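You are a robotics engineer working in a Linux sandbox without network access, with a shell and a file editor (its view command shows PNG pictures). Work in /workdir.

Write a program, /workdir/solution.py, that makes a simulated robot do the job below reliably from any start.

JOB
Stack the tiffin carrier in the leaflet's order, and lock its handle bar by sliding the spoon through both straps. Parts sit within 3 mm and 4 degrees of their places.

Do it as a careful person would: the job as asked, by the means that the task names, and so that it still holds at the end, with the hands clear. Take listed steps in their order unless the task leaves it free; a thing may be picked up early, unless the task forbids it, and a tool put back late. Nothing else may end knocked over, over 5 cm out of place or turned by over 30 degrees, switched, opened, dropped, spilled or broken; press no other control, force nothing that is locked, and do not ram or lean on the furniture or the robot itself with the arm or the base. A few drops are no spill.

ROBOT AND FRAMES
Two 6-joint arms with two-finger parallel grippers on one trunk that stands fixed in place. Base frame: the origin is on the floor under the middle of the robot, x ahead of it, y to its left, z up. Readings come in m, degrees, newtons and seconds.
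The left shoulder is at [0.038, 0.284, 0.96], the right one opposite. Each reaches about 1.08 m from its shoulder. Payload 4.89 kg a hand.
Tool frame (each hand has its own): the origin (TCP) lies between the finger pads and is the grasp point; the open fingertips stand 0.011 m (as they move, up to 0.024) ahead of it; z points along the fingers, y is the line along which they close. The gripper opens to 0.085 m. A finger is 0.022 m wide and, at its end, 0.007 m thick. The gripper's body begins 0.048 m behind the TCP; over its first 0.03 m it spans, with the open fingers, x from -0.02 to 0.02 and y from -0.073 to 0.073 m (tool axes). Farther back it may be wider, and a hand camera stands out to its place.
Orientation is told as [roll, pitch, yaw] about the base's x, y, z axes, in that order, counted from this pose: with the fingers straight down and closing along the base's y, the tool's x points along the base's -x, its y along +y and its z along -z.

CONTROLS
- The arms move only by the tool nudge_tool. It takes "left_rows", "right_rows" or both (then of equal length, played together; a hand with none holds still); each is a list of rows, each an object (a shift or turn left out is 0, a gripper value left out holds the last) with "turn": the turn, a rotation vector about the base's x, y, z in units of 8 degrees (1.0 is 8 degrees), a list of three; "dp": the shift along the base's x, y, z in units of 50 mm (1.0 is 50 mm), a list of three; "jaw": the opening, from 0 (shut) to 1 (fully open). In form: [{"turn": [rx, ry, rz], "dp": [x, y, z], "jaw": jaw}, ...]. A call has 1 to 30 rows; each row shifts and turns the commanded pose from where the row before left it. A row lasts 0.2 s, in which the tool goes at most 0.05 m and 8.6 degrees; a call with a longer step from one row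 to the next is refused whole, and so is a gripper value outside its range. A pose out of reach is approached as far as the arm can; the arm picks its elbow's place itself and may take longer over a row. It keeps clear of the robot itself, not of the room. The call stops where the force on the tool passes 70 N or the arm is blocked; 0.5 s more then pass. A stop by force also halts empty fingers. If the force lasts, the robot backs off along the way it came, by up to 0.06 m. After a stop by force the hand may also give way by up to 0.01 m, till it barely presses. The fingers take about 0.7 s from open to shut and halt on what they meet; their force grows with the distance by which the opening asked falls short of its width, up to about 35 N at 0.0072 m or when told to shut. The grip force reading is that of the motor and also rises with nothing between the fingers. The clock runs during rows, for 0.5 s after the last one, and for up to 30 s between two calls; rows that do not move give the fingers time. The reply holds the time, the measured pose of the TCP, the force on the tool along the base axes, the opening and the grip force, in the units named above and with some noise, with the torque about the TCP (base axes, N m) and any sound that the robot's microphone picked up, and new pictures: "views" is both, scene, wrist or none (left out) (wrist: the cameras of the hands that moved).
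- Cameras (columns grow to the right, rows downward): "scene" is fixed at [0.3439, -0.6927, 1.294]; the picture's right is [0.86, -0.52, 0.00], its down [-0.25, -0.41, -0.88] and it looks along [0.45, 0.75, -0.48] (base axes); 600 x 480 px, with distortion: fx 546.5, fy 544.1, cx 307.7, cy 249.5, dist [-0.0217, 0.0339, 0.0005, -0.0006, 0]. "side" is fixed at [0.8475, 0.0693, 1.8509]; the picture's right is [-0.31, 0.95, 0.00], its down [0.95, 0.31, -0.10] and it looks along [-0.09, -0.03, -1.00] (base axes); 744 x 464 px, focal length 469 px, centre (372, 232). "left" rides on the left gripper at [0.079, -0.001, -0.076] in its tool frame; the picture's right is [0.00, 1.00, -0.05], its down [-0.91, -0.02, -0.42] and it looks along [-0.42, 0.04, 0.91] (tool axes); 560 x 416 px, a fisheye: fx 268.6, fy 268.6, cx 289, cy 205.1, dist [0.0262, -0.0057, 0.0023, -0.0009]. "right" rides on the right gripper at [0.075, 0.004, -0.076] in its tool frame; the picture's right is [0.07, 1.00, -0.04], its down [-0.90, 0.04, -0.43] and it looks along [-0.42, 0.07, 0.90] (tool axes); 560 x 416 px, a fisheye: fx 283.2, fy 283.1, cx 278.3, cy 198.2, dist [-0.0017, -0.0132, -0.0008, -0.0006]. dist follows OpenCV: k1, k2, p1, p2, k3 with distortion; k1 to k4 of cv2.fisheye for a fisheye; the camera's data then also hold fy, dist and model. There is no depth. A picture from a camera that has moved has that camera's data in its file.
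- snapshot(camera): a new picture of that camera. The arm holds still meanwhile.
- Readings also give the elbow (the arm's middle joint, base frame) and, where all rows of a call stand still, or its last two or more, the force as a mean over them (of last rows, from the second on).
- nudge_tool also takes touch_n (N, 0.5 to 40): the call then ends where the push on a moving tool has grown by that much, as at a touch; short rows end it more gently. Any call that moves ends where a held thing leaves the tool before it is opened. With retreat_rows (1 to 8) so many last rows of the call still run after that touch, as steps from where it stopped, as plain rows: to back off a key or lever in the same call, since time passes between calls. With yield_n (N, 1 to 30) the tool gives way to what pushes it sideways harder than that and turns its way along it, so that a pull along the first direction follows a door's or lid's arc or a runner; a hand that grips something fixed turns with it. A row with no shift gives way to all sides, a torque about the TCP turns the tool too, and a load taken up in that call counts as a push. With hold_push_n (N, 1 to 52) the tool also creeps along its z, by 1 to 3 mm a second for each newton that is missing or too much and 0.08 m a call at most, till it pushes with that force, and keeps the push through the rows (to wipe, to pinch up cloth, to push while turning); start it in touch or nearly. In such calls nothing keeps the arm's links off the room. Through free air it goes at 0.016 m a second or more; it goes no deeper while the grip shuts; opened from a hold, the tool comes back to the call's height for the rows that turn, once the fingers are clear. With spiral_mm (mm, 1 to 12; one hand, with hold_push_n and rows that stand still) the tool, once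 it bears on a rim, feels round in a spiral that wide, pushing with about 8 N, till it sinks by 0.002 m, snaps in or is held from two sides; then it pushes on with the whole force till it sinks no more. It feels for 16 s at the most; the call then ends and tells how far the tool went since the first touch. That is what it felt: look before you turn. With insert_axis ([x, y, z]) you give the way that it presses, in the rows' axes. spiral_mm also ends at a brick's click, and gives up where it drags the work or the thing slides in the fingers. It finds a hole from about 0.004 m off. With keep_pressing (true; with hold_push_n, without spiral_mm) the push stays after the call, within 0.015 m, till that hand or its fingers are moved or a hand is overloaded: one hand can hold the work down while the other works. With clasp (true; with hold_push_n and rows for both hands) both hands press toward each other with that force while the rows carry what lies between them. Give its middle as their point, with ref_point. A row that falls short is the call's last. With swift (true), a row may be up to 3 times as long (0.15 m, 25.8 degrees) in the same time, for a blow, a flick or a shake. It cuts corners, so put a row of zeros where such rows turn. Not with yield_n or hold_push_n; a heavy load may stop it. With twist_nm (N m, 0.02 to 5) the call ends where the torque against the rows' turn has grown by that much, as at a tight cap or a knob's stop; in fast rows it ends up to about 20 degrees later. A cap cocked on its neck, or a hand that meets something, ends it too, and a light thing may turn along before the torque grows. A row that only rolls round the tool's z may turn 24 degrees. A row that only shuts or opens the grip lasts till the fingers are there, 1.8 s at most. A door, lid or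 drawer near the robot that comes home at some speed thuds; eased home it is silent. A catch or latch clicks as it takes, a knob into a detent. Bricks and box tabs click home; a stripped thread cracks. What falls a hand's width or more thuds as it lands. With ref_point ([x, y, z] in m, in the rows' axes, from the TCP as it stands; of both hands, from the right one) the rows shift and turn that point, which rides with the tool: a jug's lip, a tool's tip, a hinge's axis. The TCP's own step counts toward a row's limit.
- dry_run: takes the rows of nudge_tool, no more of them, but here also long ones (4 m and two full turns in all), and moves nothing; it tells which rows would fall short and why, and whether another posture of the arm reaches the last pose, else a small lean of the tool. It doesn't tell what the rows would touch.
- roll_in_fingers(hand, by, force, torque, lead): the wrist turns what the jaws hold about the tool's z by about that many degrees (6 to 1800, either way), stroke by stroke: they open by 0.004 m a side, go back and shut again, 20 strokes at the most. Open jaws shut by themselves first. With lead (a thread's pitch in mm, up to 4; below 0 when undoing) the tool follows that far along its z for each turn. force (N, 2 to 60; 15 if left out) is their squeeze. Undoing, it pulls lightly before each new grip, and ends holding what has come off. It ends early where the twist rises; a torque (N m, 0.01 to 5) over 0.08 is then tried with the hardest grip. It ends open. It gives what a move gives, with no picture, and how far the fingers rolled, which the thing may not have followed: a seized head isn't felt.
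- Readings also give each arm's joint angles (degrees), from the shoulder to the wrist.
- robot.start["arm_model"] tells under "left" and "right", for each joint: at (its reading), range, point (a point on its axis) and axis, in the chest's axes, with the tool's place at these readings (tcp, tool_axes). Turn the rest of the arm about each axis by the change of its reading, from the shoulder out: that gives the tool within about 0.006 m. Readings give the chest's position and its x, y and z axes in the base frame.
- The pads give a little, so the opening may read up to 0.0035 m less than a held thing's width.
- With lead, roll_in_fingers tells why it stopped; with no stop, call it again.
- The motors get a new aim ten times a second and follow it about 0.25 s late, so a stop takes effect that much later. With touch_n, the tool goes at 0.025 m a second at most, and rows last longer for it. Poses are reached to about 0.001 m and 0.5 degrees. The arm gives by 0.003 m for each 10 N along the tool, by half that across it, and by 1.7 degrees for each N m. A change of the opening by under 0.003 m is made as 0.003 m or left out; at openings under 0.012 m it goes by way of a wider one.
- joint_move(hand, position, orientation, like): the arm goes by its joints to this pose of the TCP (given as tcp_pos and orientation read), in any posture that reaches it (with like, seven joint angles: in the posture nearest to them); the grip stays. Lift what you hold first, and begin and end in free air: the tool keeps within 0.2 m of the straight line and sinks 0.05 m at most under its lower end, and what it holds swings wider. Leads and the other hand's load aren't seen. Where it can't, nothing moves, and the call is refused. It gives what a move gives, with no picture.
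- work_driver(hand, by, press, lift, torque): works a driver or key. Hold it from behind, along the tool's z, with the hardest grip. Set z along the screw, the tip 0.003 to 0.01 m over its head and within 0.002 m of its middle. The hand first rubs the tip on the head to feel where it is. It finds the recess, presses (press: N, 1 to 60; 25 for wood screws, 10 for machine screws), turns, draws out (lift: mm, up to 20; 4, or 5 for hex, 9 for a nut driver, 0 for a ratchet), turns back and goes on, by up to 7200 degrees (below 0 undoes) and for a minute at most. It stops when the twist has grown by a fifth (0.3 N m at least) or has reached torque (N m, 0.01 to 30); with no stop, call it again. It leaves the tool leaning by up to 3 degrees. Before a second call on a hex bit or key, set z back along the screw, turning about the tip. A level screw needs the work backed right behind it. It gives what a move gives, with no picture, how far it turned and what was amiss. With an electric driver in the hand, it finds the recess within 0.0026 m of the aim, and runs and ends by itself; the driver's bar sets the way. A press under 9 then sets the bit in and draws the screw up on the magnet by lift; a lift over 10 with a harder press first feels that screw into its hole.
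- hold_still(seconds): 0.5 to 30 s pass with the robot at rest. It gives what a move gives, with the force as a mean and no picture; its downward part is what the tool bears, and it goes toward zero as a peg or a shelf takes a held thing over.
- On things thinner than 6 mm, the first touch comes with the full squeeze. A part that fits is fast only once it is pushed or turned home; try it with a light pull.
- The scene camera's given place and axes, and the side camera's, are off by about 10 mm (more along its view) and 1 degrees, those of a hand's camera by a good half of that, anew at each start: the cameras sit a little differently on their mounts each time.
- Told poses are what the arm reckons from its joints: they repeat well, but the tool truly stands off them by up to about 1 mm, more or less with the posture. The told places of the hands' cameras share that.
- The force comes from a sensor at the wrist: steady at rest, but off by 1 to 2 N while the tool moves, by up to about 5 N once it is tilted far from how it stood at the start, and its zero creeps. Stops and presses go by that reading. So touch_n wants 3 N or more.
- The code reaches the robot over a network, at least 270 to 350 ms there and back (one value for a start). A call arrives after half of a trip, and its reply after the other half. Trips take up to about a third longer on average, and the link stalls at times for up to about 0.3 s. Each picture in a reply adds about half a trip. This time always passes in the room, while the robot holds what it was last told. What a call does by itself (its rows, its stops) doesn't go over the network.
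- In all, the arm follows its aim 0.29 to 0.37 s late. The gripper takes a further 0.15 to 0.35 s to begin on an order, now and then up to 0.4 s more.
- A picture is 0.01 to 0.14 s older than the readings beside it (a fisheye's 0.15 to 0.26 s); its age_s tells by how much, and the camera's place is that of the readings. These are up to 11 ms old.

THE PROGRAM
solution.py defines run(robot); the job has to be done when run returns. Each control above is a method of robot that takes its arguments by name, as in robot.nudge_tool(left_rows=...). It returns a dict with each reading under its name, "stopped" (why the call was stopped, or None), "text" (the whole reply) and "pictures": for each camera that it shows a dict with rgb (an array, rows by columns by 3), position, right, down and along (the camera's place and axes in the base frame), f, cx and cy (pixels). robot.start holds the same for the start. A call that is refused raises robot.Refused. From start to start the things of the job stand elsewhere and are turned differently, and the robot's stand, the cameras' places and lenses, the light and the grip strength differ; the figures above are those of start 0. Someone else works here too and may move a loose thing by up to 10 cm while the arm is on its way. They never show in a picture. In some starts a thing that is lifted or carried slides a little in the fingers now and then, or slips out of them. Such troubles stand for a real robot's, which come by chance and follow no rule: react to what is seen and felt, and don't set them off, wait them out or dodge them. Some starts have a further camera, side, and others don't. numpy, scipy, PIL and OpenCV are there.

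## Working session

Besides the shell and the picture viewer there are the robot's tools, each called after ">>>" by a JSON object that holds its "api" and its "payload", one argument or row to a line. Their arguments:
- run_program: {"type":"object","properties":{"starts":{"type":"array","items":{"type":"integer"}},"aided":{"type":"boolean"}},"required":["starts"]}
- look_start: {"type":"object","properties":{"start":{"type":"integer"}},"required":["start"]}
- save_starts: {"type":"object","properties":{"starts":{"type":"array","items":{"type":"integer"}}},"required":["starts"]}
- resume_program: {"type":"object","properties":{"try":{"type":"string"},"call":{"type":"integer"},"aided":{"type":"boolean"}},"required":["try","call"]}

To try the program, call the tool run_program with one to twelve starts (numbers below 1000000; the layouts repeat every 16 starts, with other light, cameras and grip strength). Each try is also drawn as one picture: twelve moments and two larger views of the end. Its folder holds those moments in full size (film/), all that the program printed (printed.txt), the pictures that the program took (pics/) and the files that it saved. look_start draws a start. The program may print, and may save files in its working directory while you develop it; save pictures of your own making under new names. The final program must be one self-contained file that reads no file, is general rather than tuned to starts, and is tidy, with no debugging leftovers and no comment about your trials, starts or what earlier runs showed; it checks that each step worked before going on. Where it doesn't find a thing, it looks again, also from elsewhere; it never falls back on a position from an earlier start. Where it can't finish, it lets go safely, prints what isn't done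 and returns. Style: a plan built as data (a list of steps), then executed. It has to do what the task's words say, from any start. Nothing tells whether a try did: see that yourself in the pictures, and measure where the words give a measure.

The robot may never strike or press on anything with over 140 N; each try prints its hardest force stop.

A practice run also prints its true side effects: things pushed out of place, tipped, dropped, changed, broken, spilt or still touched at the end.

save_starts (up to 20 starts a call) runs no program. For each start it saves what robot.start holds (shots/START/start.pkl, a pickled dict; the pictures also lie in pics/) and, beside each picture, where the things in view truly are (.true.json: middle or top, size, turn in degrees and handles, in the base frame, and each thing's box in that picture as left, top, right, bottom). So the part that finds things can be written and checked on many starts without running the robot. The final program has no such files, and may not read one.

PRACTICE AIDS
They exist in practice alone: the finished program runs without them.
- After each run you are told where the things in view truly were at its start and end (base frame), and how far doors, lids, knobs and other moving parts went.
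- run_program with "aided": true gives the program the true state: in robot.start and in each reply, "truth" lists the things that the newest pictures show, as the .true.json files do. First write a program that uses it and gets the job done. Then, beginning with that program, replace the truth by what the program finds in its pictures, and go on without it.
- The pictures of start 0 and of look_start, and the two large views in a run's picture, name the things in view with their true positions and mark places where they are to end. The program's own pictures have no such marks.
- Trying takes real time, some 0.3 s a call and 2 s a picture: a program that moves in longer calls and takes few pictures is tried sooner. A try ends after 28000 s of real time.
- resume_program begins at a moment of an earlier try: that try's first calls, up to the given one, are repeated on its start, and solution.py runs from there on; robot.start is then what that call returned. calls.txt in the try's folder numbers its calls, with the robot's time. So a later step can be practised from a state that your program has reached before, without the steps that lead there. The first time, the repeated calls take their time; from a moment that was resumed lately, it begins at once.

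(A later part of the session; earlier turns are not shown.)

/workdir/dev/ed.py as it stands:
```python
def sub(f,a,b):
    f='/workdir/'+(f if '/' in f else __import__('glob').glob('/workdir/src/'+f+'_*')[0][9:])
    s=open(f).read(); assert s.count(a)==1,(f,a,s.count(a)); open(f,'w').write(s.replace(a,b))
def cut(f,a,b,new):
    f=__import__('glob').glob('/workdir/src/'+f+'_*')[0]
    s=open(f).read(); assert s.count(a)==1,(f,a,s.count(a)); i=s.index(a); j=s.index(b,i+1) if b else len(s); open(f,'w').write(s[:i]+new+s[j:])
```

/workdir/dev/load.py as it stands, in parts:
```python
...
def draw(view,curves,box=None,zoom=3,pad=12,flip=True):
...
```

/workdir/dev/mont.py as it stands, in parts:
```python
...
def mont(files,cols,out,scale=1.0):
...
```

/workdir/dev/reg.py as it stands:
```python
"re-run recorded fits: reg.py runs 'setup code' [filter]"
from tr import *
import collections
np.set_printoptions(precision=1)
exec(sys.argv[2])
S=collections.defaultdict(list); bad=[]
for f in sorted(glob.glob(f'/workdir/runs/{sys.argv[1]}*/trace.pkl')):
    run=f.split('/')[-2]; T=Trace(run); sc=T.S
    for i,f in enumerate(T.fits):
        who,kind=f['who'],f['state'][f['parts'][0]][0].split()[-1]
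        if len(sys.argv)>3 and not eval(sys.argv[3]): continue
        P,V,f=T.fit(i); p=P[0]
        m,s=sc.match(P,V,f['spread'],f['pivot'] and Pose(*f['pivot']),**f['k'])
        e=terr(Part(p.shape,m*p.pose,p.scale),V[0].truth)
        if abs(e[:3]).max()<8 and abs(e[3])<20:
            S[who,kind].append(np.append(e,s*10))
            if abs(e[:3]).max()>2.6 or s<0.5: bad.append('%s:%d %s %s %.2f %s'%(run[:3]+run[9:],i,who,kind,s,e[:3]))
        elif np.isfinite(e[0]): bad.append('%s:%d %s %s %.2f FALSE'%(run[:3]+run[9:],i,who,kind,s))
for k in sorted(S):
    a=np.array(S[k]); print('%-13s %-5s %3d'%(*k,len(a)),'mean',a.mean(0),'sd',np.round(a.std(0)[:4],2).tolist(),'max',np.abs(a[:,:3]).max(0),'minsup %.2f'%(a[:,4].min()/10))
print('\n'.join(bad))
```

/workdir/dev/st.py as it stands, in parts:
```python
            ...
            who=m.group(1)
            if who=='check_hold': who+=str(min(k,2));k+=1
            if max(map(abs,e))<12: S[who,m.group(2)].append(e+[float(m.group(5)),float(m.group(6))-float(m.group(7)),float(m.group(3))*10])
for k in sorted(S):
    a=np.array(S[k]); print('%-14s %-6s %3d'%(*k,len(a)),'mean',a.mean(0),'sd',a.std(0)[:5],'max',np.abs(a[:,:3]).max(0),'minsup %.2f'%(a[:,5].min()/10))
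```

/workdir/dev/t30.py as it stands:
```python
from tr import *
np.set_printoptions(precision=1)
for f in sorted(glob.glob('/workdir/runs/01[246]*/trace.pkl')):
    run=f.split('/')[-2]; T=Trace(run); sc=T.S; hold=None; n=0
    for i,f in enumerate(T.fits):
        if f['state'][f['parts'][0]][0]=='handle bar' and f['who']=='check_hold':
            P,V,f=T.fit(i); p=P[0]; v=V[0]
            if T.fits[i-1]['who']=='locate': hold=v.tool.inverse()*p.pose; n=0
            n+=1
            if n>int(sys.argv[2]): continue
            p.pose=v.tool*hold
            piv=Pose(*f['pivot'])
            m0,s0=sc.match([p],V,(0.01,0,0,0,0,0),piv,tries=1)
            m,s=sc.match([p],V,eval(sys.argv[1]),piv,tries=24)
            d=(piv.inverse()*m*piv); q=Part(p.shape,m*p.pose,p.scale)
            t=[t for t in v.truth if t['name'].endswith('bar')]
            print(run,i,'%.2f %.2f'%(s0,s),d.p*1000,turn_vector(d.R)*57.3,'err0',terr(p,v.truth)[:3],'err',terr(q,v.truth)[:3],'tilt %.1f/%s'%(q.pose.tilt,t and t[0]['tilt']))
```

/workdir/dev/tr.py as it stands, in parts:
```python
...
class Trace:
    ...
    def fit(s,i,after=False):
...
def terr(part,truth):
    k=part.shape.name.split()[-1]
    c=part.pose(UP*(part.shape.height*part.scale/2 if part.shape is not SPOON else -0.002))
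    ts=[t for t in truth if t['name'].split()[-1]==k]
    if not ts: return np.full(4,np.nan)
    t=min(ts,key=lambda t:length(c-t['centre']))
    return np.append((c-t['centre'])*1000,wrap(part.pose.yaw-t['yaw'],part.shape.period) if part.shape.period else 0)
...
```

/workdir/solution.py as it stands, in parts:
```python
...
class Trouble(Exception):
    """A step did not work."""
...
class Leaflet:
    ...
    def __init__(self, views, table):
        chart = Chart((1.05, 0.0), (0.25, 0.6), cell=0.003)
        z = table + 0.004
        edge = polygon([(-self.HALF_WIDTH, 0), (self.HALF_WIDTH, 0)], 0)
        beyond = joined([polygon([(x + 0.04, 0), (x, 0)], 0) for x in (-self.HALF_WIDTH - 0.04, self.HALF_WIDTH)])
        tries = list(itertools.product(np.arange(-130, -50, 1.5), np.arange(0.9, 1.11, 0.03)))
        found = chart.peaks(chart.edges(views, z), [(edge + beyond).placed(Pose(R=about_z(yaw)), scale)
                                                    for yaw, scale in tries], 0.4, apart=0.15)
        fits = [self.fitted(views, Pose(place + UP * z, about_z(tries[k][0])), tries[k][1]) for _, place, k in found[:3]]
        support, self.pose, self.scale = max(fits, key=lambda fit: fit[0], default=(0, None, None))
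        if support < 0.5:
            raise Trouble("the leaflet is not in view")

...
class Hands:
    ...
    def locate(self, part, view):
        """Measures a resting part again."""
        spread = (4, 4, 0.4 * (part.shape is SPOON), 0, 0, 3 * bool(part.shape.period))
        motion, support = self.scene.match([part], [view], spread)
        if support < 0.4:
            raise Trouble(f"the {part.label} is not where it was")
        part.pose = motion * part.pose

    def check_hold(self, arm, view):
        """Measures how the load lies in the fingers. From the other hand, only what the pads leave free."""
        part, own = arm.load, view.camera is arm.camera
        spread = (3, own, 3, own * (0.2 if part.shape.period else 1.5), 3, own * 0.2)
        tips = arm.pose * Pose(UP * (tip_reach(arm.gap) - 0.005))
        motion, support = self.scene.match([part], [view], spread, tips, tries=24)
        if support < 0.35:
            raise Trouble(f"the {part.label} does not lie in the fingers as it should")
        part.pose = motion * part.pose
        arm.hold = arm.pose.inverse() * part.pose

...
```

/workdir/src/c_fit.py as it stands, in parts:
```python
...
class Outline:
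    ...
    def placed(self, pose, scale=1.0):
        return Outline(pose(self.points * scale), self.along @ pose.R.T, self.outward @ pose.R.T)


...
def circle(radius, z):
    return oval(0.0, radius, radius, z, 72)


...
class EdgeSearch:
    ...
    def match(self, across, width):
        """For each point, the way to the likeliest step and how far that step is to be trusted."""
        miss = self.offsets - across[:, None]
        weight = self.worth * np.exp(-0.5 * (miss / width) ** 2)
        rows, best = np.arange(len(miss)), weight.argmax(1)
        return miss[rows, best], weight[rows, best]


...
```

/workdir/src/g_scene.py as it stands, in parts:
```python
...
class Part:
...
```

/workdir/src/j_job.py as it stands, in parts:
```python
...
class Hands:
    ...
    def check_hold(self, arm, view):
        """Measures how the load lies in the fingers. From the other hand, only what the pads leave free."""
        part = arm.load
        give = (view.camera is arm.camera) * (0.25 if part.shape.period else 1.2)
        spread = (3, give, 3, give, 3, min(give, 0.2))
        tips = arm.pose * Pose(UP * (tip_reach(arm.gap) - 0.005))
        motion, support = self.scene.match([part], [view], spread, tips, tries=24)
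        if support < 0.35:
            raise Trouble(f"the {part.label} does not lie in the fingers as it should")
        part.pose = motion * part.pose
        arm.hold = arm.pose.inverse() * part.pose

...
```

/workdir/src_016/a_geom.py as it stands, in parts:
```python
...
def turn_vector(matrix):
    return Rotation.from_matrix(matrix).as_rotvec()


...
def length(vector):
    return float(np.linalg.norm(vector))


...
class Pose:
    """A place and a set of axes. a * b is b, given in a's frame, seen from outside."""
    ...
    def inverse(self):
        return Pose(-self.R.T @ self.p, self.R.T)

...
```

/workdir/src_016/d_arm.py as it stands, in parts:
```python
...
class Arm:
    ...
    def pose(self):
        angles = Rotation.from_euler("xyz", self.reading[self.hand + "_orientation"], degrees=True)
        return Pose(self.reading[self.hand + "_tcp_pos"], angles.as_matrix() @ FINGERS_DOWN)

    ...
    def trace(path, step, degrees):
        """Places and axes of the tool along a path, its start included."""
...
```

```bash
cd /workdir/dev && cat > t32.py <<'E'
from tr import *
import time
np.set_printoptions(precision=1)
T=Trace('016_start54'); sc=T.S
P,V,f=T.fit(5); p=P[0]; piv=Pose(*f['pivot'])
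for sp,n in (((3,1.2,3,1.2,3,.2),24),((3,1.2,3,1.2,3,.2),100),((3,0.7,3,0.7,5,.2),24),((3,0.7,3,0.7,5,.2),100)):
    t=time.time(); m,s=sc.match(P,V,sp,piv,tries=n); d=piv.inverse()*m*piv
    print(sp,n,'%.2f'%s,d.p*1000,turn_vector(d.R)*57.3,terr(Part(p.shape,m*p.pose,p.scale),V[0].truth),'%.2f s'%(time.time()-t))
E
python t32.py; grep -h "check_hold" ../runs/01[46]*/log.txt | grep -v " bar " | python -c "
import sys,re
for l in sys.stdin:
    m=re.search(r'check_hold (\w+).*sup (\S+) moved \[(.*?)\] \[(.*?)\] err (.*)',l)
    if m and (max(abs(float(x)) for x in m.group(3).split())>2.4 or max(abs(float(x)) for x in m.group(4).split())>2.2): print(*m.groups(),sep=' | ')
"
```

```text
(3, 1.2, 3, 1.2, 3, 0.2) 24 0.44 [1.4 0.4 4.8] [-1.  -3.9  0. ] [0.6 1.  5.8 0. ] 0.07 s
(3, 1.2, 3, 1.2, 3, 0.2) 100 0.46 [2.  0.1 6.6] [-1.4 -0.7  0. ] [ 0.9 -0.5  3.6  0. ] 0.26 s
(3, 0.7, 3, 0.7, 5, 0.2) 24 0.45 [1.  0.3 4.2] [-0.2 -5.9  0. ] [0.9 1.9 6.9 0. ] 0.07 s
(3, 0.7, 3, 0.7, 5, 0.2) 100 0.44 [1.  0.4 3.9] [-0.2 -6.2  0. ] [0.9 2.  7.4 0. ] 0.27 s
tier | 0.48 | -2.6 -1.7 -9.0 | -0.4 2.6 -0.0 | [-0.5 -1.5 1.1] yaw 0.0 tilt 2.5/3
spoon | 0.83 | -0.2 -0.3 -1.2 | 1.1 2.7 -0.2 | [1.5 0.2 -6.0] yaw 0.0 tilt 3.1/1
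spoon | 0.62 | 0.3 -1.7 5.4 | 1.3 0.0 -0.0 | [0.2 1.2 -0.0] yaw -0.1 tilt 1.4/2
plate | 0.35 | -1.7 3.9 -6.7 | -0.4 -2.3 -0.0 | [-0.7 4.6 12.7] yaw 0.0 tilt 2.6/0
plate | 0.09 | 1.5 -1.1 2.9 | -0.4 -0.3 0.0 | [1.6 -0.7 94.2] yaw 0.0 tilt 0.7/0
spoon | 0.65 | 1.0 -2.7 5.7 | -0.7 0.0 -0.1 | [0.3 -0.2 3.6] yaw 0.0 tilt 0.4/1
spoon | 0.68 | -0.9 1.0 -3.5 | -0.6 0.0 0.1 | [-0.1 0.2 -0.4] yaw 0.2 tilt 0.2/1
spoon | 0.79 | 0.4 2.3 -5.0 | 6.0 0.3 -0.0 | [-0.0 3.1 -7.4] yaw 0.4 tilt 5.9/2
tier | 0.90 | -0.3 -0.1 -2.7 | -0.4 0.1 0.0 | [0.4 0.7 -0.7] yaw 0.0 tilt 0.5/1
spoon | 0.81 | -0.4 0.8 -3.7 | 5.6 0.3 -0.1 | [-0.4 -1.4 -6.4] yaw -0.5 tilt 5.4/1
spoon | 0.51 | -0.5 0.9 0.7 | 4.4 0.0 0.0 | [-0.2 3.2 -6.1] yaw -0.2 tilt 4.3/4
spoon | 0.73 | 0.3 -0.7 5.2 | 0.2 -0.0 0.2 | [0.2 1.4 -1.3] yaw -0.2 tilt 0.2/0
spoon | 0.57 | -0.2 -1.4 3.3 | -0.2 0.0 -0.0 | [-0.2 -0.8 2.8] yaw -0.1 tilt 0.2/1
tier | 0.66 | -1.1 1.1 -6.5 | 1.6 1.4 -0.0 | [-0.1 -0.1 0.7] yaw 0.0 tilt 2.1/2
tier | 0.90 | -1.7 -1.9 -9.3 | -2.6 1.2 -0.0 | [-0.2 -0.0 -0.6] yaw 0.0 tilt 3.1/4
tier | 0.67 | -0.5 0.6 -3.4 | 0.7 0.1 0.0 | [-0.1 -0.5 0.4] yaw 0.0 tilt 0.8/1
spoon | 0.77 | -0.1 -3.0 -0.0 | -0.1 0.0 0.0 | [0.1 -0.9 -1.1] yaw 0.4 tilt 0.3/0
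spoon | 0.77 | -0.2 -5.4 2.1 | -0.0 0.0 -0.0 | [0.7 -1.0 0.5] yaw 0.4 tilt 0.2/0
tier | 0.47 | -1.5 2.9 -6.2 | 5.2 1.5 -0.1 | [0.5 2.3 4.9] yaw 0.0 tilt 5.3/5
tier | 0.90 | -1.4 -3.9 -4.6 | -4.8 2.6 -0.3 | [-0.2 0.0 -0.7] yaw 0.0 tilt 5.5/7
spoon | 0.76 | 0.8 -4.9 -0.1 | 0.0 0.0 0.0 | [1.1 0.4 -1.1] yaw -0.3 tilt 0.1/0
```

```bash
cd /workdir/dev && sed -i 's/^for sp,n in .*/for sp,n in (((3,1,5,2,3,.2),24),((3,1,5,2,3,.2),80),((3,0.7,5,2,3,.2),80),((3,1.5,5,1.5,3,.2),80),((3,1,5,2,3,.2),300)):/' t32.py && python t32.py; grep -B3 -E "check_hold tier .*moved \[\S+ \S+ -([3-9]|1[0-9])\." ../runs/01[246]*/log.txt | cut -c9-120 | grep -v -E "settle|lower"
cat > t33.py <<'E'
from tr import *
import collections
np.set_printoptions(precision=1)
R=collections.defaultdict(list); ims=[]
for f in sorted(glob.glob('/workdir/runs/016*/trace.pkl')):
    run=f.split('/')[-2]; T=Trace(run); sc=T.S
    for i,f in enumerate(T.fits):
        if f['state'][f['parts'][0]][0]=='tier' and f['who']=='check_hold' and T.fits[i-1]['who']=='locate':
            P,V,f=T.fit(i,True); p=P[0]; v=V[0]
            t=min(v.truth,key=lambda t:length(p.pose.p-t['centre']))
            if run[-2:] in ('48',):
                ims.append(draw(v,[circle(0.0425,z).placed(p.pose,p.scale).points for z in (0.024,0.027,0.030)]+[circle(0.0455,0.0439).placed(p.pose,p.scale).points[::8]],zoom=640,pad=5))
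n=641; mont([cv2.copyMakeBorder(i,0,n-i.shape[0],0,n-i.shape[1],0) for i in ims],2,'/workdir/dev/m1.png',1.0)
E
python t33.py
```

```text
(3, 1, 5, 2, 3, 0.2) 24 0.60 [0.2 0.5 6.6] [-3.8 -3.6  0. ] [-0.4  2.1  1.9  0. ] 0.07 s
(3, 1, 5, 2, 3, 0.2) 80 0.76 [ 0.4 -0.1  9.7] [-3.1 -0.3  0. ] [ 0.4  1.  -0.7  0. ] 0.22 s
(3, 0.7, 5, 2, 3, 0.2) 80 0.75 [ 0.4 -0.1  9.6] [-3.1 -0.4  0. ] [ 0.4  1.  -0.7  0. ] 0.22 s
(3, 1.5, 5, 1.5, 3, 0.2) 80 0.75 [ 0.3 -0.4 10.4] [-2.7 -0.3  0. ] [ 0.8  1.1 -1.2  0. ] 0.22 s
(3, 1, 5, 2, 3, 0.2) 300 0.76 [ 0.4 -0.1  9.7] [-3.1 -0.4  0. ] [ 0.4  1.  -0.7  0. ] 0.81 s
014_start33/log.txt-  518   open_to 3.6
014_start33/log.txt-  520   fit50 check_hold tier [66] sup 0.76 moved [0.2 0.3 -0.7] [0.1 -0.2 -0.0] err [0.1 0.
014_start33/log.txt:  525   fit51 check_hold tier [67] sup 0.48 moved [-2.6 -1.7 -9.0] [-0.4 2.6 -0.0] err [-0.5

016_start48/log.txt-  238   open_to 3.1
016_start48/log.txt-  241   fit18 check_hold tier [30] sup 0.77 moved [-0.8 0.1 -0.1] [-0.9 0.8 -0.0] err [0.5 0
016_start48/log.txt:  247   fit19 check_hold tier [31] sup 0.66 moved [-1.1 1.1 -6.5] [1.6 1.4 -0.0] err [-0.1 -

016_start49/log.txt-  340   fit33 locate tier [41] sup 0.88 moved [-0.6 0.3 0.0] [0.0 0.0 0.0] err [-1.0 0.4 -0.
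016_start49/log.txt-  347   open_to 3.1
016_start49/log.txt:  350   fit34 check_hold tier [42] sup 0.90 moved [-1.7 -1.9 -9.3] [-2.6 1.2 -0.0] err [-0.2

016_start50/log.txt-  240   open_to 3.7
016_start50/log.txt-  243   fit18 check_hold tier [30] sup 0.75 moved [0.3 0.0 0.4] [-0.1 -0.7 0.0] err [-0.2 -0
016_start50/log.txt:  248   fit19 check_hold tier [31] sup 0.67 moved [-0.5 0.6 -3.4] [0.7 0.1 0.0] err [-0.1 -0

016_start54/log.txt-  142   open_to 3.7
016_start54/log.txt-  144   fit4 check_hold tier [20] sup 0.86 moved [0.3 -0.3 -0.6] [-0.8 0.5 0.0] err [0.7 0.2
016_start54/log.txt:  156   fit5 check_hold tier [21] sup 0.47 moved [-1.5 2.9 -6.2] [5.2 1.5 -0.1] err [0.5 2.3
016_start54/log.txt-  156   fit6 follow_pile frame [21] sup 0.64 moved [-0.4 1.4 0.0] [0.0 0.0 -2.0] err [-0.4 0
016_start54/log.txt:  164   fit7 check_hold tier [22] sup 0.90 moved [-1.4 -3.9 -4.6] [-4.8 2.6 -0.3] err [-0.2 
```

View /workdir/dev/m1.png

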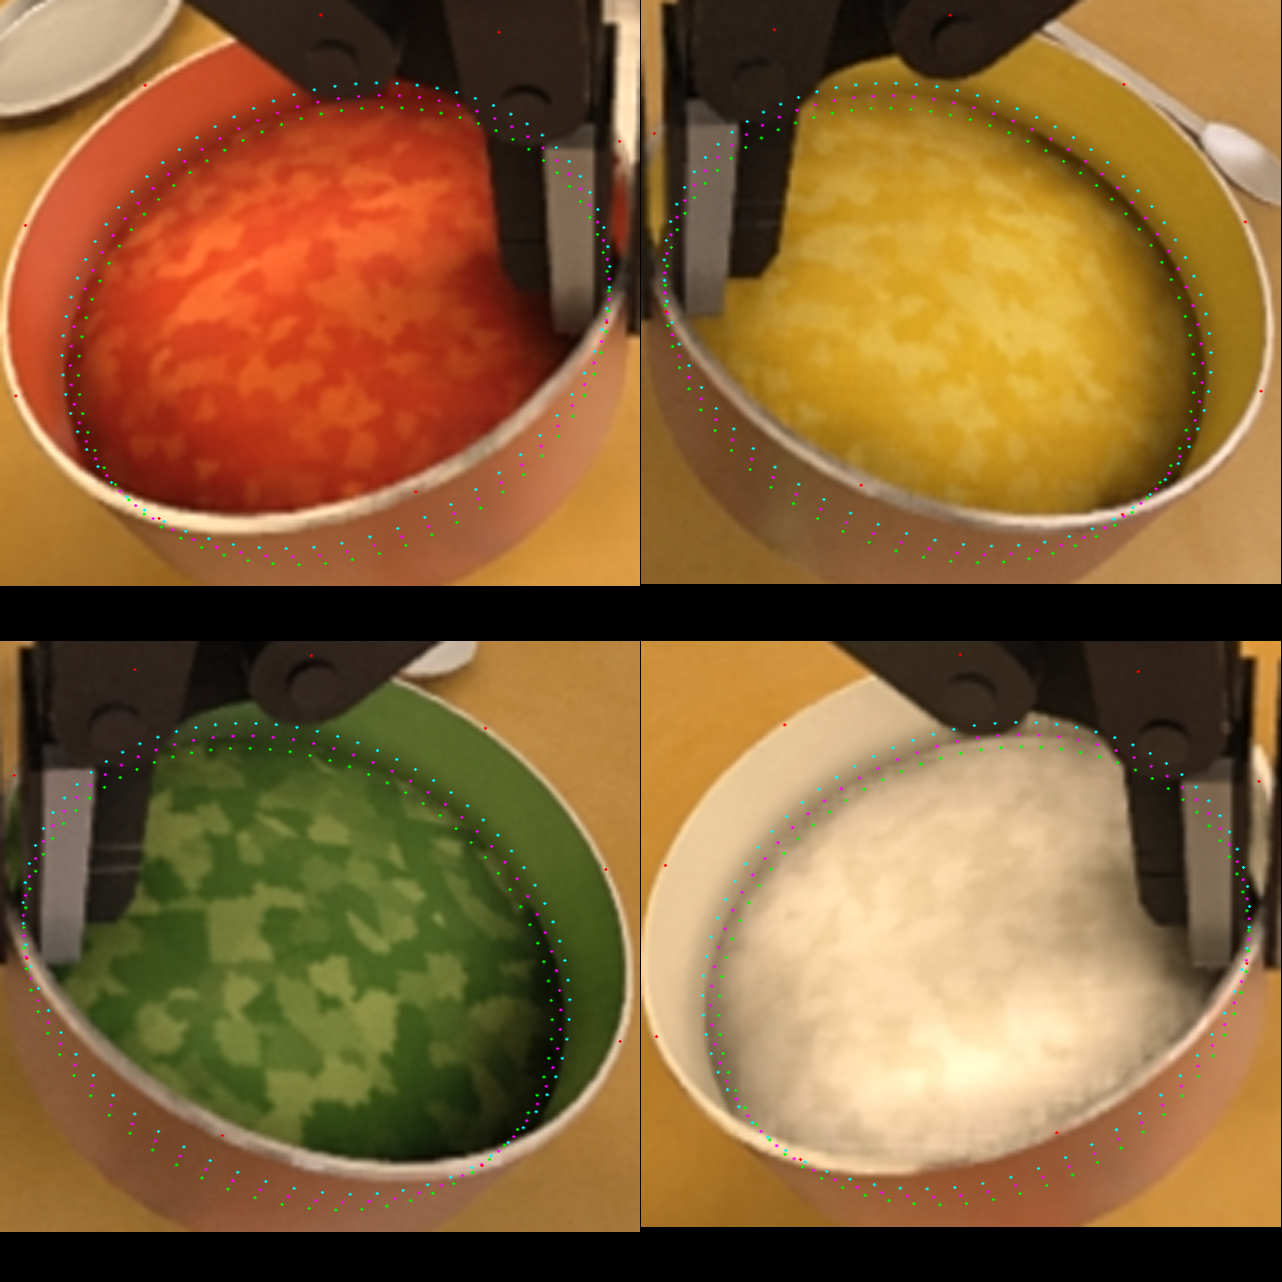

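```bash
cd /workdir/dev && python - <<'E'
from ed import *
sub('j','''(0.25 if part.shape.period else 1.2)
        spread = (3, give, 3, give, 3, min(give, 0.2))''','''(0.25 if part.shape.period else 1.0)
        spread = (3, give, 5, 2 * give, 3, 0.2 * give)''')
sub('j','spread, tips, tries=24)','spread, tips, tries=120)')
sub('dev/reg.py',"        m,s=sc.match(P,V,","""        if who=='check_hold':
            g=bool(f['spread'][1])*(0.25 if p.shape.period else 1.0); f['spread']=(3,g,5,2*g,3,.2*g); f['k']=dict(tries=120)
        m,s=sc.match(P,V,""")
sub('dev/t30.py','tries=24','tries=120')
E
export OMP_NUM_THREADS=1 OPENBLAS_NUM_THREADS=1; (python reg.py 016 '' "who=='check_hold' and kind!='bar'" > /tmp/r1 & python t30.py "(3,0.25,5,0.5,3,0.05)" 2 | sed 's/err0.*\] err/err/' > /tmp/r2; wait); cat /tmp/r1; python - <<'E'
import re,numpy as np
E=[]
for l in open('/tmp/r2'):
    e=[float(x) for x in re.search(r'err \[(.*?)\]',l).group(1).split()]; E.append(e+[float(l.split()[3])])
    if max(map(abs,e))>1.5: print(l.strip())
E=np.array(E); print(len(E),E.mean(0),E.std(0),E[:,3].min())
E
```

```text
check_hold    lid    21 mean [-0.2  0.1  0.   0.   9.5] sd [0.53, 0.54, 0.51, 0.0] max [1.2 1.2 1.2] minsup 0.93
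check_hold    plate  63 mean [ 0.3  0.2 -0.1  0.   8.8] sd [0.37, 0.49, 0.62, 0.0] max [1.  1.1 1.2] minsup 0.70
check_hold    spoon  14 mean [ 0.1 -0.3 -0.6  0.1  7.8] sd [0.52, 0.51, 0.9, 0.28] max [1.1 1.  1.6] minsup 0.71
check_hold    tier   84 mean [ 0.3  0.2 -0.6  0.   8.5] sd [0.43, 0.65, 0.73, 0.0] max [1.2 2.4 2.4] minsup 0.60

014_start42 64 0.74 0.88 [ 0.4  0.2 -0. ] [-0.3 -0.2  0. ] err [0.4 0.5 1.8] tilt 0.4/0
014_start42 70 0.66 0.70 [ 0.1 -0.1  0.1] [ 0.2 -0.9 -0. ] err [0.  0.3 1.9] tilt 1.4/0
016_start50 75 0.56 0.81 [-0.9  0.1  0.8] [-0.3  0.1  0. ] err [ 0.5 -1.6 -0.6] tilt 0.3/0
016_start50 76 0.54 0.69 [-1.   0.1  0.9] [-0.2 -0.2  0. ] err [-0.4 -1.6 -0.7] tilt 3.6/3
40 [ 0.075 -0.105  0.33   0.785] [0.46354611 0.5324237  0.66715815 0.07456541] 0.65
```

```bash
cd /workdir/dev && python - <<'E'
from ed import *
sub('j','''        if support < 0.4:
            raise Trouble(f"the {part.label} is not where it was")''','''        if support < 0.5:
            raise Trouble(f"the {part.label} is not where it was")''')
sub('j','if support < 0.35:','if support < 0.4:')
E
cd /workdir && cat src/*.py dev/trace.py > solution.py && python -c "import solution" && cd dev && timeout 200 python kin.py '[3,9]'
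```

```text
3 [0.717 0.094] tL^ dL^ tR^ dR^ tL^ dL^ tL^ lR8^ hL24^ sR^ | 165 calls 422 s cpu 11
9 [0.79 0.01] fL tL^ dR^ tL^ dL^ tL^ dL^ tR^ lR^ hL^ sR^ | 174 calls 438 s cpu 9
```

>>> {"api": "run_program", "payload": {
  "starts": [109,138,143,156,174,147,115,167,164,104,105,107],
  "aided": true
}}

```text
start 109: the program ran to its end; ended at 836 s after 364 calls; force stops 0; side effects: none; picture: runs/021_start109/film.png
truly, at the start (base frame, m): tiffin carrier frame middle [0.754, 0.057, 0.837], turned -17.0 degrees; tomato rice tier middle [0.751, 0.405, 0.762], turned 166.0 degrees; divider plate middle [0.92, 0.17, 0.746], turned 133.0 degrees; lemon rice tier middle [0.803, -0.093, 0.762], turned 121.0 degrees; divider plate middle [0.937, 0.441, 0.746], turned 7.0 degrees; green beans tier middle [0.715, 0.235, 0.762], turned -72.0 degrees; divider plate middle [0.953, -0.075, 0.746], turned 149.0 degrees; curd rice tier middle [0.801, -0.224, 0.762], turned 143.0 degrees; tiffin carrier lid middle [0.917, -0.247, 0.752], turned -60.0 degrees; handle bar middle [0.813, 0.535, 0.757], turned 17.0 degrees; locking spoon middle [0.908, -0.338, 0.764], turned 92.0 degrees; wooden spoon rest middle [0.936, -0.334, 0.752], turned 173.0 degrees
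truly, at the end (base frame, m): tiffin carrier frame middle [0.751, 0.061, 0.837], turned -90.0 degrees; tomato rice tier middle [0.751, 0.062, 0.765], turned 77.0 degrees; divider plate middle [0.751, 0.061, 0.783], turned 103.0 degrees; lemon rice tier middle [0.751, 0.062, 0.802], turned 152.0 degrees; divider plate middle [0.75, 0.061, 0.856], turned -53.0 degrees; green beans tier middle [0.75, 0.06, 0.838], turned -145.0 degrees; divider plate middle [0.751, 0.06, 0.82], turned -135.0 degrees; curd rice tier middle [0.751, 0.061, 0.875], turned -157.0 degrees; tiffin carrier lid middle [0.752, 0.062, 0.902], turned 2.0 degrees; handle bar middle [0.751, 0.061, 0.93], turned -90.0 degrees; locking spoon middle [0.752, 0.047, 0.918], turned -89.0 degrees
Could not put the handle bar over the straps: the handle bar slipped out of the fingers.
The tiffin carrier is stacked and locked.

start 138: the program ran to its end; ended at 736 s after 337 calls; force stops 0; side effects: none; picture: runs/021_start138/film.png
truly, at the start (base frame, m): tiffin carrier frame middle [0.911, 0.044, 0.846], turned -146.0 degrees; tomato rice tier middle [0.699, -0.073, 0.767], turned 4.0 degrees; divider plate middle [0.857, 0.223, 0.749], turned -80.0 degrees; lemon rice tier middle [0.652, 0.253, 0.767], turned 176.0 degrees; divider plate middle [0.877, 0.415, 0.749], turned 175.0 degrees; green beans tier middle [0.684, 0.114, 0.767], turned -171.0 degrees; divider plate middle [0.853, -0.129, 0.749], turned -126.0 degrees; curd rice tier middle [0.685, -0.224, 0.767], turned -87.0 degrees; tiffin carrier lid middle [0.817, -0.279, 0.756], turned 84.0 degrees; handle bar middle [0.757, 0.498, 0.762], turned 91.0 degrees; locking spoon middle [0.885, -0.363,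 0.767], turned -172.0 degrees; wooden spoon rest middle [0.887, -0.362, 0.755], turned -172.0 degrees
truly, at the end (base frame, m): tiffin carrier frame middle [0.789, 0.009, 0.846], turned -90.0 degrees; tomato rice tier middle [0.789, 0.009, 0.769], turned 63.0 degrees; divider plate middle [0.789, 0.008, 0.828], turned -111.0 degrees; lemon rice tier middle [0.79, 0.008, 0.809], turned 100.0 degrees; divider plate middle [0.787, 0.008, 0.867], turned 115.0 degrees; green beans tier middle [0.788, 0.007, 0.848], turned 128.0 degrees; divider plate middle [0.79, 0.008, 0.789], turned -97.0 degrees; curd rice tier middle [0.788, 0.009, 0.887], turned -27.0 degrees; tiffin carrier lid middle [0.788, 0.009, 0.915], turned 143.0 degrees; handle bar middle [0.79, 0.009, 0.945], turned -90.0 degrees; locking spoon middle [0.789, -0.006, 0.932], turned -90.0 degrees
Could not stack the first tier: the tier is not where it was.
The tiffin carrier is stacked and locked.

start 143: the program ran to its end; ended at 1007 s after 438 calls; force stops 0; side effects: none; picture: runs/021_start143/film.png
truly, at the start (base frame, m): tiffin carrier frame middle [0.854, -0.123, 0.84], turned 42.0 degrees; tomato rice tier middle [0.674, -0.065, 0.762], turned -88.0 degrees; divider plate middle [0.917, 0.073, 0.745], turned -86.0 degrees; lemon rice tier middle [0.676, -0.378, 0.762], turned 146.0 degrees; divider plate middle [0.837, 0.236, 0.745], turned -53.0 degrees; green beans tier middle [0.659, -0.2, 0.762], turned 90.0 degrees; divider plate middle [0.858, -0.256, 0.745], turned -114.0 degrees; curd rice tier middle [0.66, 0.097, 0.762], turned 0.0 degrees; tiffin carrier lid middle [0.867, -0.391, 0.751], turned -165.0 degrees; handle bar middle [0.715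, 0.31, 0.757], turned 159.0 degrees; locking spoon middle [0.811, -0.55, 0.763], turned -173.0 degrees
truly, at the end (base frame, m): tiffin carrier frame middle [0.8, 0.001, 0.84], turned 91.0 degrees; tomato rice tier middle [0.801, 0.002, 0.765], turned -28.0 degrees; divider plate middle [0.8, 0.002, 0.784], turned -161.0 degrees; lemon rice tier middle [0.8, 0.003, 0.803], turned -160.0 degrees; divider plate middle [0.8, 0.003, 0.823], turned -82.0 degrees; green beans tier middle [0.801, 0.003, 0.842], turned 149.0 degrees; divider plate middle [0.801, 0.002, 0.861], turned -69.0 degrees; curd rice tier middle [0.8, 0.002, 0.881], turned -43.0 degrees; tiffin carrier lid middle [0.8, 0.003, 0.909], turned -90.0 degrees; handle bar middle [0.801, 0.001, 0.939], turned 92.0 degrees; locking spoon middle [0.8, -0.014, 0.925], turned -88.0 degrees
Could not stack the second tier: the tier slipped out of the fingers.
Could not put on the lid: the lid slipped out of the fingers.
Could not slide the spoon through both straps: the spoon slipped out of the fingers.
The tiffin carrier is stacked and locked.

start 156: the program ran to its end; ended at 663 s after 304 calls; force stops 0; side effects: none; picture: runs/021_start156/film.png
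truly, at the start (base frame, m): tiffin carrier frame middle [0.849, -0.073, 0.835], turned -70.0 degrees; tomato rice tier middle [0.736, 0.04, 0.757], turned -19.0 degrees; divider plate middle [0.882, 0.063, 0.74], turned 53.0 degrees; lemon rice tier middle [0.703, -0.218, 0.757], turned 177.0 degrees; divider plate middle [0.919, 0.242, 0.74], turned -50.0 degrees; green beans tier middle [0.765, -0.383, 0.757], turned -13.0 degrees; divider plate middle [0.843, -0.206, 0.74], turned -115.0 degrees; curd rice tier middle [0.765, 0.216, 0.757], turned 67.0 degrees; tiffin carrier lid middle [0.917, -0.376, 0.747], turned -77.0 degrees; handle bar middle [0.737, 0.368, 0.752], turned 134.0 degrees; locking spoon middle [0.796, -0.516, 0.758], turned -158.0 degrees; wooden spoon rest middle [0.802, -0.514, 0.746], turned -175.0 degrees
truly, at the end (base frame, m): tiffin carrier frame middle [0.74, -0.091, 0.835], turned -90.0 degrees; tomato rice tier middle [0.741, -0.091, 0.76], turned -18.0 degrees; divider plate middle [0.741, -0.091, 0.817], turned 38.0 degrees; lemon rice tier middle [0.74, -0.09, 0.798], turned -153.0 degrees; divider plate middle [0.74, -0.092, 0.856], turned -95.0 degrees; green beans tier middle [0.74, -0.091, 0.837], turned 77.0 degrees; divider plate middle [0.74, -0.09, 0.779], turned -84.0 degrees; curd rice tier middle [0.741, -0.093, 0.875], turned 7.0 degrees; tiffin carrier lid middle [0.741, -0.092, 0.903], turned -2.0 degrees; handle bar middle [0.74, -0.089, 0.933], turned 90.0 degrees; locking spoon middle [0.74, -0.106, 0.919], turned -89.0 degrees
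The tiffin carrier is stacked and locked.

start 174: the program ran to its end; ended at 759 s after 352 calls; force stops 0; side effects: none; picture: runs/021_start174/film.png
truly, at the start (base frame, m): tiffin carrier frame middle [0.736, 0.054, 0.834], turned -2.0 degrees; tomato rice tier middle [0.702, -0.281, 0.758], turned -12.0 degrees; divider plate middle [0.901, 0.194, 0.742], turned -139.0 degrees; lemon rice tier middle [0.668, 0.209, 0.758], turned -85.0 degrees; divider plate middle [0.902, 0.305, 0.742], turned -12.0 degrees; green beans tier middle [0.641, 0.326, 0.758], turned -153.0 degrees; divider plate middle [0.881, 0.004, 0.742], turned 161.0 degrees; curd rice tier middle [0.693, -0.148, 0.758], turned 101.0 degrees; tiffin carrier lid middle [0.847, -0.254, 0.748], turned -100.0 degrees; handle bar middle [0.659, 0.428, 0.754], turned 12.0 degrees; locking spoon middle [0.785, -0.397, 0.759], turned -143.0 degrees; wooden spoon rest middle [0.787, -0.396, 0.747], turned -143.0 degrees
truly, at the end (base frame, m): tiffin carrier frame middle [0.74, 0.049, 0.834], turned 90.0 degrees; tomato rice tier middle [0.741, 0.049, 0.761], turned 29.0 degrees; divider plate middle [0.741, 0.047, 0.817], turned -154.0 degrees; lemon rice tier middle [0.74, 0.047, 0.799], turned -144.0 degrees; divider plate middle [0.741, 0.048, 0.854], turned -56.0 degrees; green beans tier middle [0.74, 0.047, 0.836], turned 133.0 degrees; divider plate middle [0.741, 0.048, 0.78], turned 100.0 degrees; curd rice tier middle [0.741, 0.049, 0.873], turned 146.0 degrees; tiffin carrier lid middle [0.741, 0.049, 0.901], turned -40.0 degrees; handle bar middle [0.741, 0.049, 0.93], turned -89.0 degrees; locking spoon middle [0.742, 0.032, 0.917], turned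 -89.0 degrees
Could not stack the second divider plate: the divider plate does not lie in the fingers as it should.
The tiffin carrier is stacked and locked.

start 147: the program ran to its end; ended at 844 s after 389 calls; force stops 0; side effects: none; picture: runs/021_start147/film.png
truly, at the start (base frame, m): tiffin carrier frame middle [0.717, 0.094, 0.843], turned -90.0 degrees; tomato rice tier middle [0.743, 0.423, 0.767], turned -148.0 degrees; divider plate middle [0.885, 0.267, 0.75], turned 17.0 degrees; lemon rice tier middle [0.733, -0.126, 0.767], turned 172.0 degrees; divider plate middle [0.915, 0.385, 0.75], turned -86.0 degrees; green beans tier middle [0.695, 0.298, 0.767], turned 107.0 degrees; divider plate middle [0.887, -0.101, 0.75], turned -86.0 degrees; curd rice tier middle [0.878, 0.069, 0.767], turned 168.0 degrees; tiffin carrier lid middle [0.971, -0.228, 0.757], turned -99.0 degrees; handle bar middle [1.022, 0.508, 0.762], turned -60.0 degrees; locking spoon middle [0.812, -0.333, 0.767], turned 150.0 degrees; wooden spoon rest middle [0.815, -0.336, 0.756], turned 135.0 degrees
truly, at the end (base frame, m): tiffin carrier frame middle [0.719, 0.041, 0.843], turned -90.0 degrees; tomato rice tier middle [0.719, 0.041, 0.77], turned -164.0 degrees; divider plate middle [0.719, 0.041, 0.826], turned -12.0 degrees; lemon rice tier middle [0.72, 0.042, 0.807], turned -143.0 degrees; divider plate middle [0.719, 0.041, 0.864], turned -147.0 degrees; green beans tier middle [0.719, 0.04, 0.845], turned 27.0 degrees; divider plate middle [0.719, 0.041, 0.788], turned -55.0 degrees; curd rice tier middle [0.719, 0.04, 0.883], turned 93.0 degrees; tiffin carrier lid middle [0.719, 0.041, 0.91], turned -39.0 degrees; handle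 bar middle [0.719, 0.041, 0.939], turned -90.0 degrees; locking spoon middle [0.719, 0.025, 0.926], turned -90.0 degrees
Could not stack the first tier: the frame is not where it was.
Could not slide the spoon through both straps: the spoon slipped out of the fingers.
The tiffin carrier is stacked and locked.

start 115: the program ran to its end; ended at 608 s after 280 calls; force stops 0; side effects: none; picture: runs/021_start115/film.png
truly, at the start (base frame, m): tiffin carrier frame middle [0.717, 0.094, 0.843], turned -90.0 degrees; tomato rice tier middle [0.743, 0.423, 0.767], turned -148.0 degrees; divider plate middle [0.885, 0.267, 0.75], turned 17.0 degrees; lemon rice tier middle [0.733, -0.126, 0.767], turned 172.0 degrees; divider plate middle [0.915, 0.385, 0.75], turned -86.0 degrees; green beans tier middle [0.695, 0.298, 0.767], turned 107.0 degrees; divider plate middle [0.887, -0.101, 0.75], turned -86.0 degrees; curd rice tier middle [0.878, 0.069, 0.767], turned 168.0 degrees; tiffin carrier lid middle [0.971, -0.228, 0.757], turned -99.0 degrees; handle bar middle [1.022, 0.508, 0.762], turned -60.0 degrees; locking spoon middle [0.812, -0.333, 0.767], turned 150.0 degrees; wooden spoon rest middle [0.815, -0.336, 0.756], turned 135.0 degrees
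truly, at the end (base frame, m): tiffin carrier frame middle [0.717, 0.094, 0.843], turned -90.0 degrees; tomato rice tier middle [0.717, 0.094, 0.77], turned 109.0 degrees; divider plate middle [0.718, 0.094, 0.788], turned -13.0 degrees; lemon rice tier middle [0.719, 0.094, 0.807], turned -128.0 degrees; divider plate middle [0.717, 0.094, 0.864], turned -146.0 degrees; green beans tier middle [0.717, 0.094, 0.845], turned 34.0 degrees; divider plate middle [0.718, 0.094, 0.826], turned -55.0 degrees; curd rice tier middle [0.717, 0.094, 0.883], turned 91.0 degrees; tiffin carrier lid middle [0.718, 0.095, 0.91], turned -40.0 degrees; handle bar middle [0.718, 0.093, 0.939], turned -90.0 degrees; locking spoon middle [0.717, 0.079, 0.926], turned -91.0 degrees
The tiffin carrier is stacked and locked.

start 167: the program ran to its end; ended at 637 s after 287 calls; force stops 0; side effects: none; picture: runs/021_start167/film.png
truly, at the start (base frame, m): tiffin carrier frame middle [0.724, -0.031, 0.846], turned 99.0 degrees; tomato rice tier middle [0.728, 0.124, 0.767], turned -17.0 degrees; divider plate middle [0.858, 0.047, 0.75], turned 98.0 degrees; lemon rice tier middle [0.691, 0.31, 0.767], turned -108.0 degrees; divider plate middle [0.899, 0.225, 0.75], turned 42.0 degrees; green beans tier middle [0.667, -0.276, 0.767], turned 103.0 degrees; divider plate middle [0.89, -0.076, 0.75], turned -37.0 degrees; curd rice tier middle [0.758, -0.18, 0.767], turned 0.0 degrees; tiffin carrier lid middle [0.925, -0.204, 0.757], turned 11.0 degrees; handle bar middle [0.769, 0.44, 0.762], turned -80.0 degrees; locking spoon middle [0.73, -0.396, 0.766], turned -162.0 degrees; wooden spoon rest middle [0.732, -0.395, 0.755], turned -162.0 degrees
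truly, at the end (base frame, m): tiffin carrier frame middle [0.724, -0.031, 0.846], turned 99.0 degrees; tomato rice tier middle [0.724, -0.031, 0.77], turned -24.0 degrees; divider plate middle [0.724, -0.032, 0.789], turned 89.0 degrees; lemon rice tier middle [0.725, -0.033, 0.809], turned -177.0 degrees; divider plate middle [0.725, -0.03, 0.867], turned 6.0 degrees; green beans tier middle [0.725, -0.031, 0.847], turned -173.0 degrees; divider plate middle [0.725, -0.032, 0.828], turned -12.0 degrees; curd rice tier middle [0.725, -0.03, 0.886], turned 83.0 degrees; tiffin carrier lid middle [0.724, -0.03, 0.914], turned 81.0 degrees; handle bar middle [0.725, -0.031, 0.944], turned -81.0 degrees; locking spoon middle [0.727, -0.046, 0.931], turned -82.0 degrees; wooden spoon rest middle [0.732, -0.396, 0.755], turned -162.0 degrees
The tiffin carrier is stacked and locked.

start 164: the program ran to its end; ended at 842 s after 382 calls; force stops 0; side effects: none; picture: runs/021_start164/film.png
truly, at the start (base frame, m): tiffin carrier frame middle [0.826, 0.042, 0.835], turned -104.0 degrees; tomato rice tier middle [0.751, -0.18, 0.759], turned -119.0 degrees; divider plate middle [0.882, 0.214, 0.743], turned 27.0 degrees; lemon rice tier middle [0.705, 0.317, 0.759], turned 80.0 degrees; divider plate middle [0.815, 0.352, 0.743], turned 9.0 degrees; green beans tier middle [0.754, 0.22, 0.759], turned -98.0 degrees; divider plate middle [0.93, -0.107, 0.743], turned -74.0 degrees; curd rice tier middle [0.721, -0.005, 0.759], turned -98.0 degrees; tiffin carrier lid middle [0.897, -0.23, 0.749], turned -85.0 degrees; handle bar middle [0.694, 0.44, 0.755], turned 0.0 degrees; locking spoon middle [0.81, -0.338, 0.759], turned -177.0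 degrees; wooden spoon rest middle [0.812, -0.333, 0.748], turned -167.0 degrees
truly, at the end (base frame, m): tiffin carrier frame middle [0.72, 0.111, 0.835], turned -90.0 degrees; tomato rice tier middle [0.721, 0.111, 0.762], turned -57.0 degrees; divider plate middle [0.721, 0.111, 0.781], turned -3.0 degrees; lemon rice tier middle [0.722, 0.111, 0.8], turned 17.0 degrees; divider plate middle [0.723, 0.112, 0.818], turned -36.0 degrees; green beans tier middle [0.723, 0.111, 0.837], turned -175.0 degrees; divider plate middle [0.721, 0.111, 0.856], turned -31.0 degrees; curd rice tier middle [0.721, 0.111, 0.875], turned -145.0 degrees; tiffin carrier lid middle [0.721, 0.112, 0.902], turned -26.0 degrees; handle bar middle [0.722, 0.111, 0.931], turned -90.0 degrees; locking spoon middle [0.721, 0.097, 0.918], turned -89.0 degrees
Could not stack the second tier: the tier slipped out of the fingers.
Could not put on the lid: the lid is not where it was.
The tiffin carrier is stacked and locked.

start 104: the program ran to its end; ended at 683 s after 307 calls; force stops 0; side effects: none; picture: runs/021_start104/film.png
truly, at the start (base frame, m): tiffin carrier frame middle [0.803, 0.132, 0.85], turned -100.0 degrees; tomato rice tier middle [0.699, -0.191, 0.772], turned -144.0 degrees; divider plate middle [0.934, 0.306, 0.755], turned 18.0 degrees; lemon rice tier middle [0.942, 0.104, 0.772], turned 2.0 degrees; divider plate middle [0.952, 0.448, 0.755], turned -72.0 degrees; green beans tier middle [0.69, 0.031, 0.772], turned 156.0 degrees; divider plate middle [0.822, -0.048, 0.755], turned 80.0 degrees; curd rice tier middle [0.771, 0.273, 0.772], turned -106.0 degrees; tiffin carrier lid middle [0.982, -0.157, 0.762], turned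 169.0 degrees; handle bar middle [0.748, 0.423, 0.767], turned 39.0 degrees; locking spoon middle [0.882, -0.31, 0.773], turned -175.0 degrees
truly, at the end (base frame, m): tiffin carrier frame middle [0.749, 0.071, 0.85], turned -90.0 degrees; tomato rice tier middle [0.749, 0.071, 0.775], turned -88.0 degrees; divider plate middle [0.751, 0.072, 0.832], turned -27.0 degrees; lemon rice tier middle [0.751, 0.071, 0.813], turned 3.0 degrees; divider plate middle [0.749, 0.07, 0.871], turned -133.0 degrees; green beans tier middle [0.75, 0.071, 0.852], turned 170.0 degrees; divider plate middle [0.749, 0.071, 0.794], turned 110.0 degrees; curd rice tier middle [0.75, 0.071, 0.89], turned -166.0 degrees; tiffin carrier lid middle [0.749, 0.071, 0.918], turned -116.0 degrees; handle bar middle [0.75, 0.07, 0.948], turned -90.0 degrees; locking spoon middle [0.75, 0.057, 0.935], turned -91.0 degrees
The tiffin carrier is stacked and locked.

start 105: the program ran to its end; ended at 811 s after 373 calls; force stops 0; side effects: none; picture: runs/021_start105/film.png
truly, at the start (base frame, m): tiffin carrier frame middle [0.829, 0.059, 0.839], turned 53.0 degrees; tomato rice tier middle [0.696, 0.341, 0.763], turned 46.0 degrees; divider plate middle [0.857, 0.248, 0.747], turned -111.0 degrees; lemon rice tier middle [0.683, 0.039, 0.763], turned -68.0 degrees; divider plate middle [0.86, 0.434, 0.747], turned 44.0 degrees; green beans tier middle [0.681, 0.165, 0.763], turned -155.0 degrees; divider plate middle [0.849, -0.106, 0.747], turned 9.0 degrees; curd rice tier middle [0.704, -0.152, 0.763], turned 26.0 degrees; tiffin carrier lid middle [0.91, -0.238, 0.753], turned -70.0 degrees; handle bar middle [0.707, 0.449, 0.759], turned 30.0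 degrees; locking spoon middle [0.9, -0.337, 0.764], turned -158.0 degrees
truly, at the end (base frame, m): tiffin carrier frame middle [0.791, 0.011, 0.839], turned 91.0 degrees; tomato rice tier middle [0.791, 0.011, 0.766], turned -13.0 degrees; divider plate middle [0.792, 0.011, 0.822], turned -139.0 degrees; lemon rice tier middle [0.792, 0.01, 0.803], turned -126.0 degrees; divider plate middle [0.793, 0.011, 0.859], turned -16.0 degrees; green beans tier middle [0.793, 0.011, 0.841], turned 153.0 degrees; divider plate middle [0.79, 0.01, 0.785], turned -20.0 degrees; curd rice tier middle [0.792, 0.011, 0.878], turned 73.0 degrees; tiffin carrier lid middle [0.791, 0.01, 0.905], turned -9.0 degrees; handle bar middle [0.791, 0.011, 0.934], turned -89.0 degrees; locking spoon middle [0.792, -0.005, 0.921], turned -89.0 degrees
Could not stack the third tier: the tier slipped out of the fingers.
Could not stack the third tier: the tier slipped out of the fingers.
The tiffin carrier is stacked and locked.

start 107: the program ran to its end; ended at 761 s after 333 calls; force stops 0; side effects: none; picture: runs/021_start107/film.png
truly, at the start (base frame, m): tiffin carrier frame middle [0.853, -0.057, 0.834], turned -23.0 degrees; tomato rice tier middle [0.76, -0.293, 0.757], turned 73.0 degrees; divider plate middle [0.83, 0.213, 0.74], turned 170.0 degrees; lemon rice tier middle [0.684, 0.274, 0.757], turned -47.0 degrees; divider plate middle [0.969, 0.258, 0.74], turned 118.0 degrees; green beans tier middle [0.679, 0.126, 0.757], turned -163.0 degrees; divider plate middle [0.911, -0.219, 0.74], turned 81.0 degrees; curd rice tier middle [0.693, -0.055, 0.757], turned -87.0 degrees; tiffin carrier lid middle [0.9, -0.35, 0.747], turned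 -84.0 degrees; handle bar middle [0.826, 0.368, 0.752], turned 104.0 degrees; locking spoon middle [0.861, -0.445, 0.756], turned 174.0 degrees
truly, at the end (base frame, m): tiffin carrier frame middle [0.8, -0.002, 0.834], turned 90.0 degrees; tomato rice tier middle [0.8, -0.002, 0.76], turned 146.0 degrees; divider plate middle [0.8, -0.002, 0.779], turned 138.0 degrees; lemon rice tier middle [0.8, -0.001, 0.798], turned -117.0 degrees; divider plate middle [0.8, -0.002, 0.855], turned 73.0 degrees; green beans tier middle [0.8, -0.003, 0.836], turned 137.0 degrees; divider plate middle [0.8, -0.002, 0.817], turned 113.0 degrees; curd rice tier middle [0.801, -0.002, 0.874], turned -44.0 degrees; tiffin carrier lid middle [0.801, -0.001, 0.902], turned -3.0 degrees; handle bar middle [0.801, -0.001, 0.931], turned 90.0 degrees; locking spoon middle [0.801, -0.017, 0.918], turned -90.0 degrees
Could not put on the lid: the lid slipped out of the fingers.
The tiffin carrier is stacked and locked.
```

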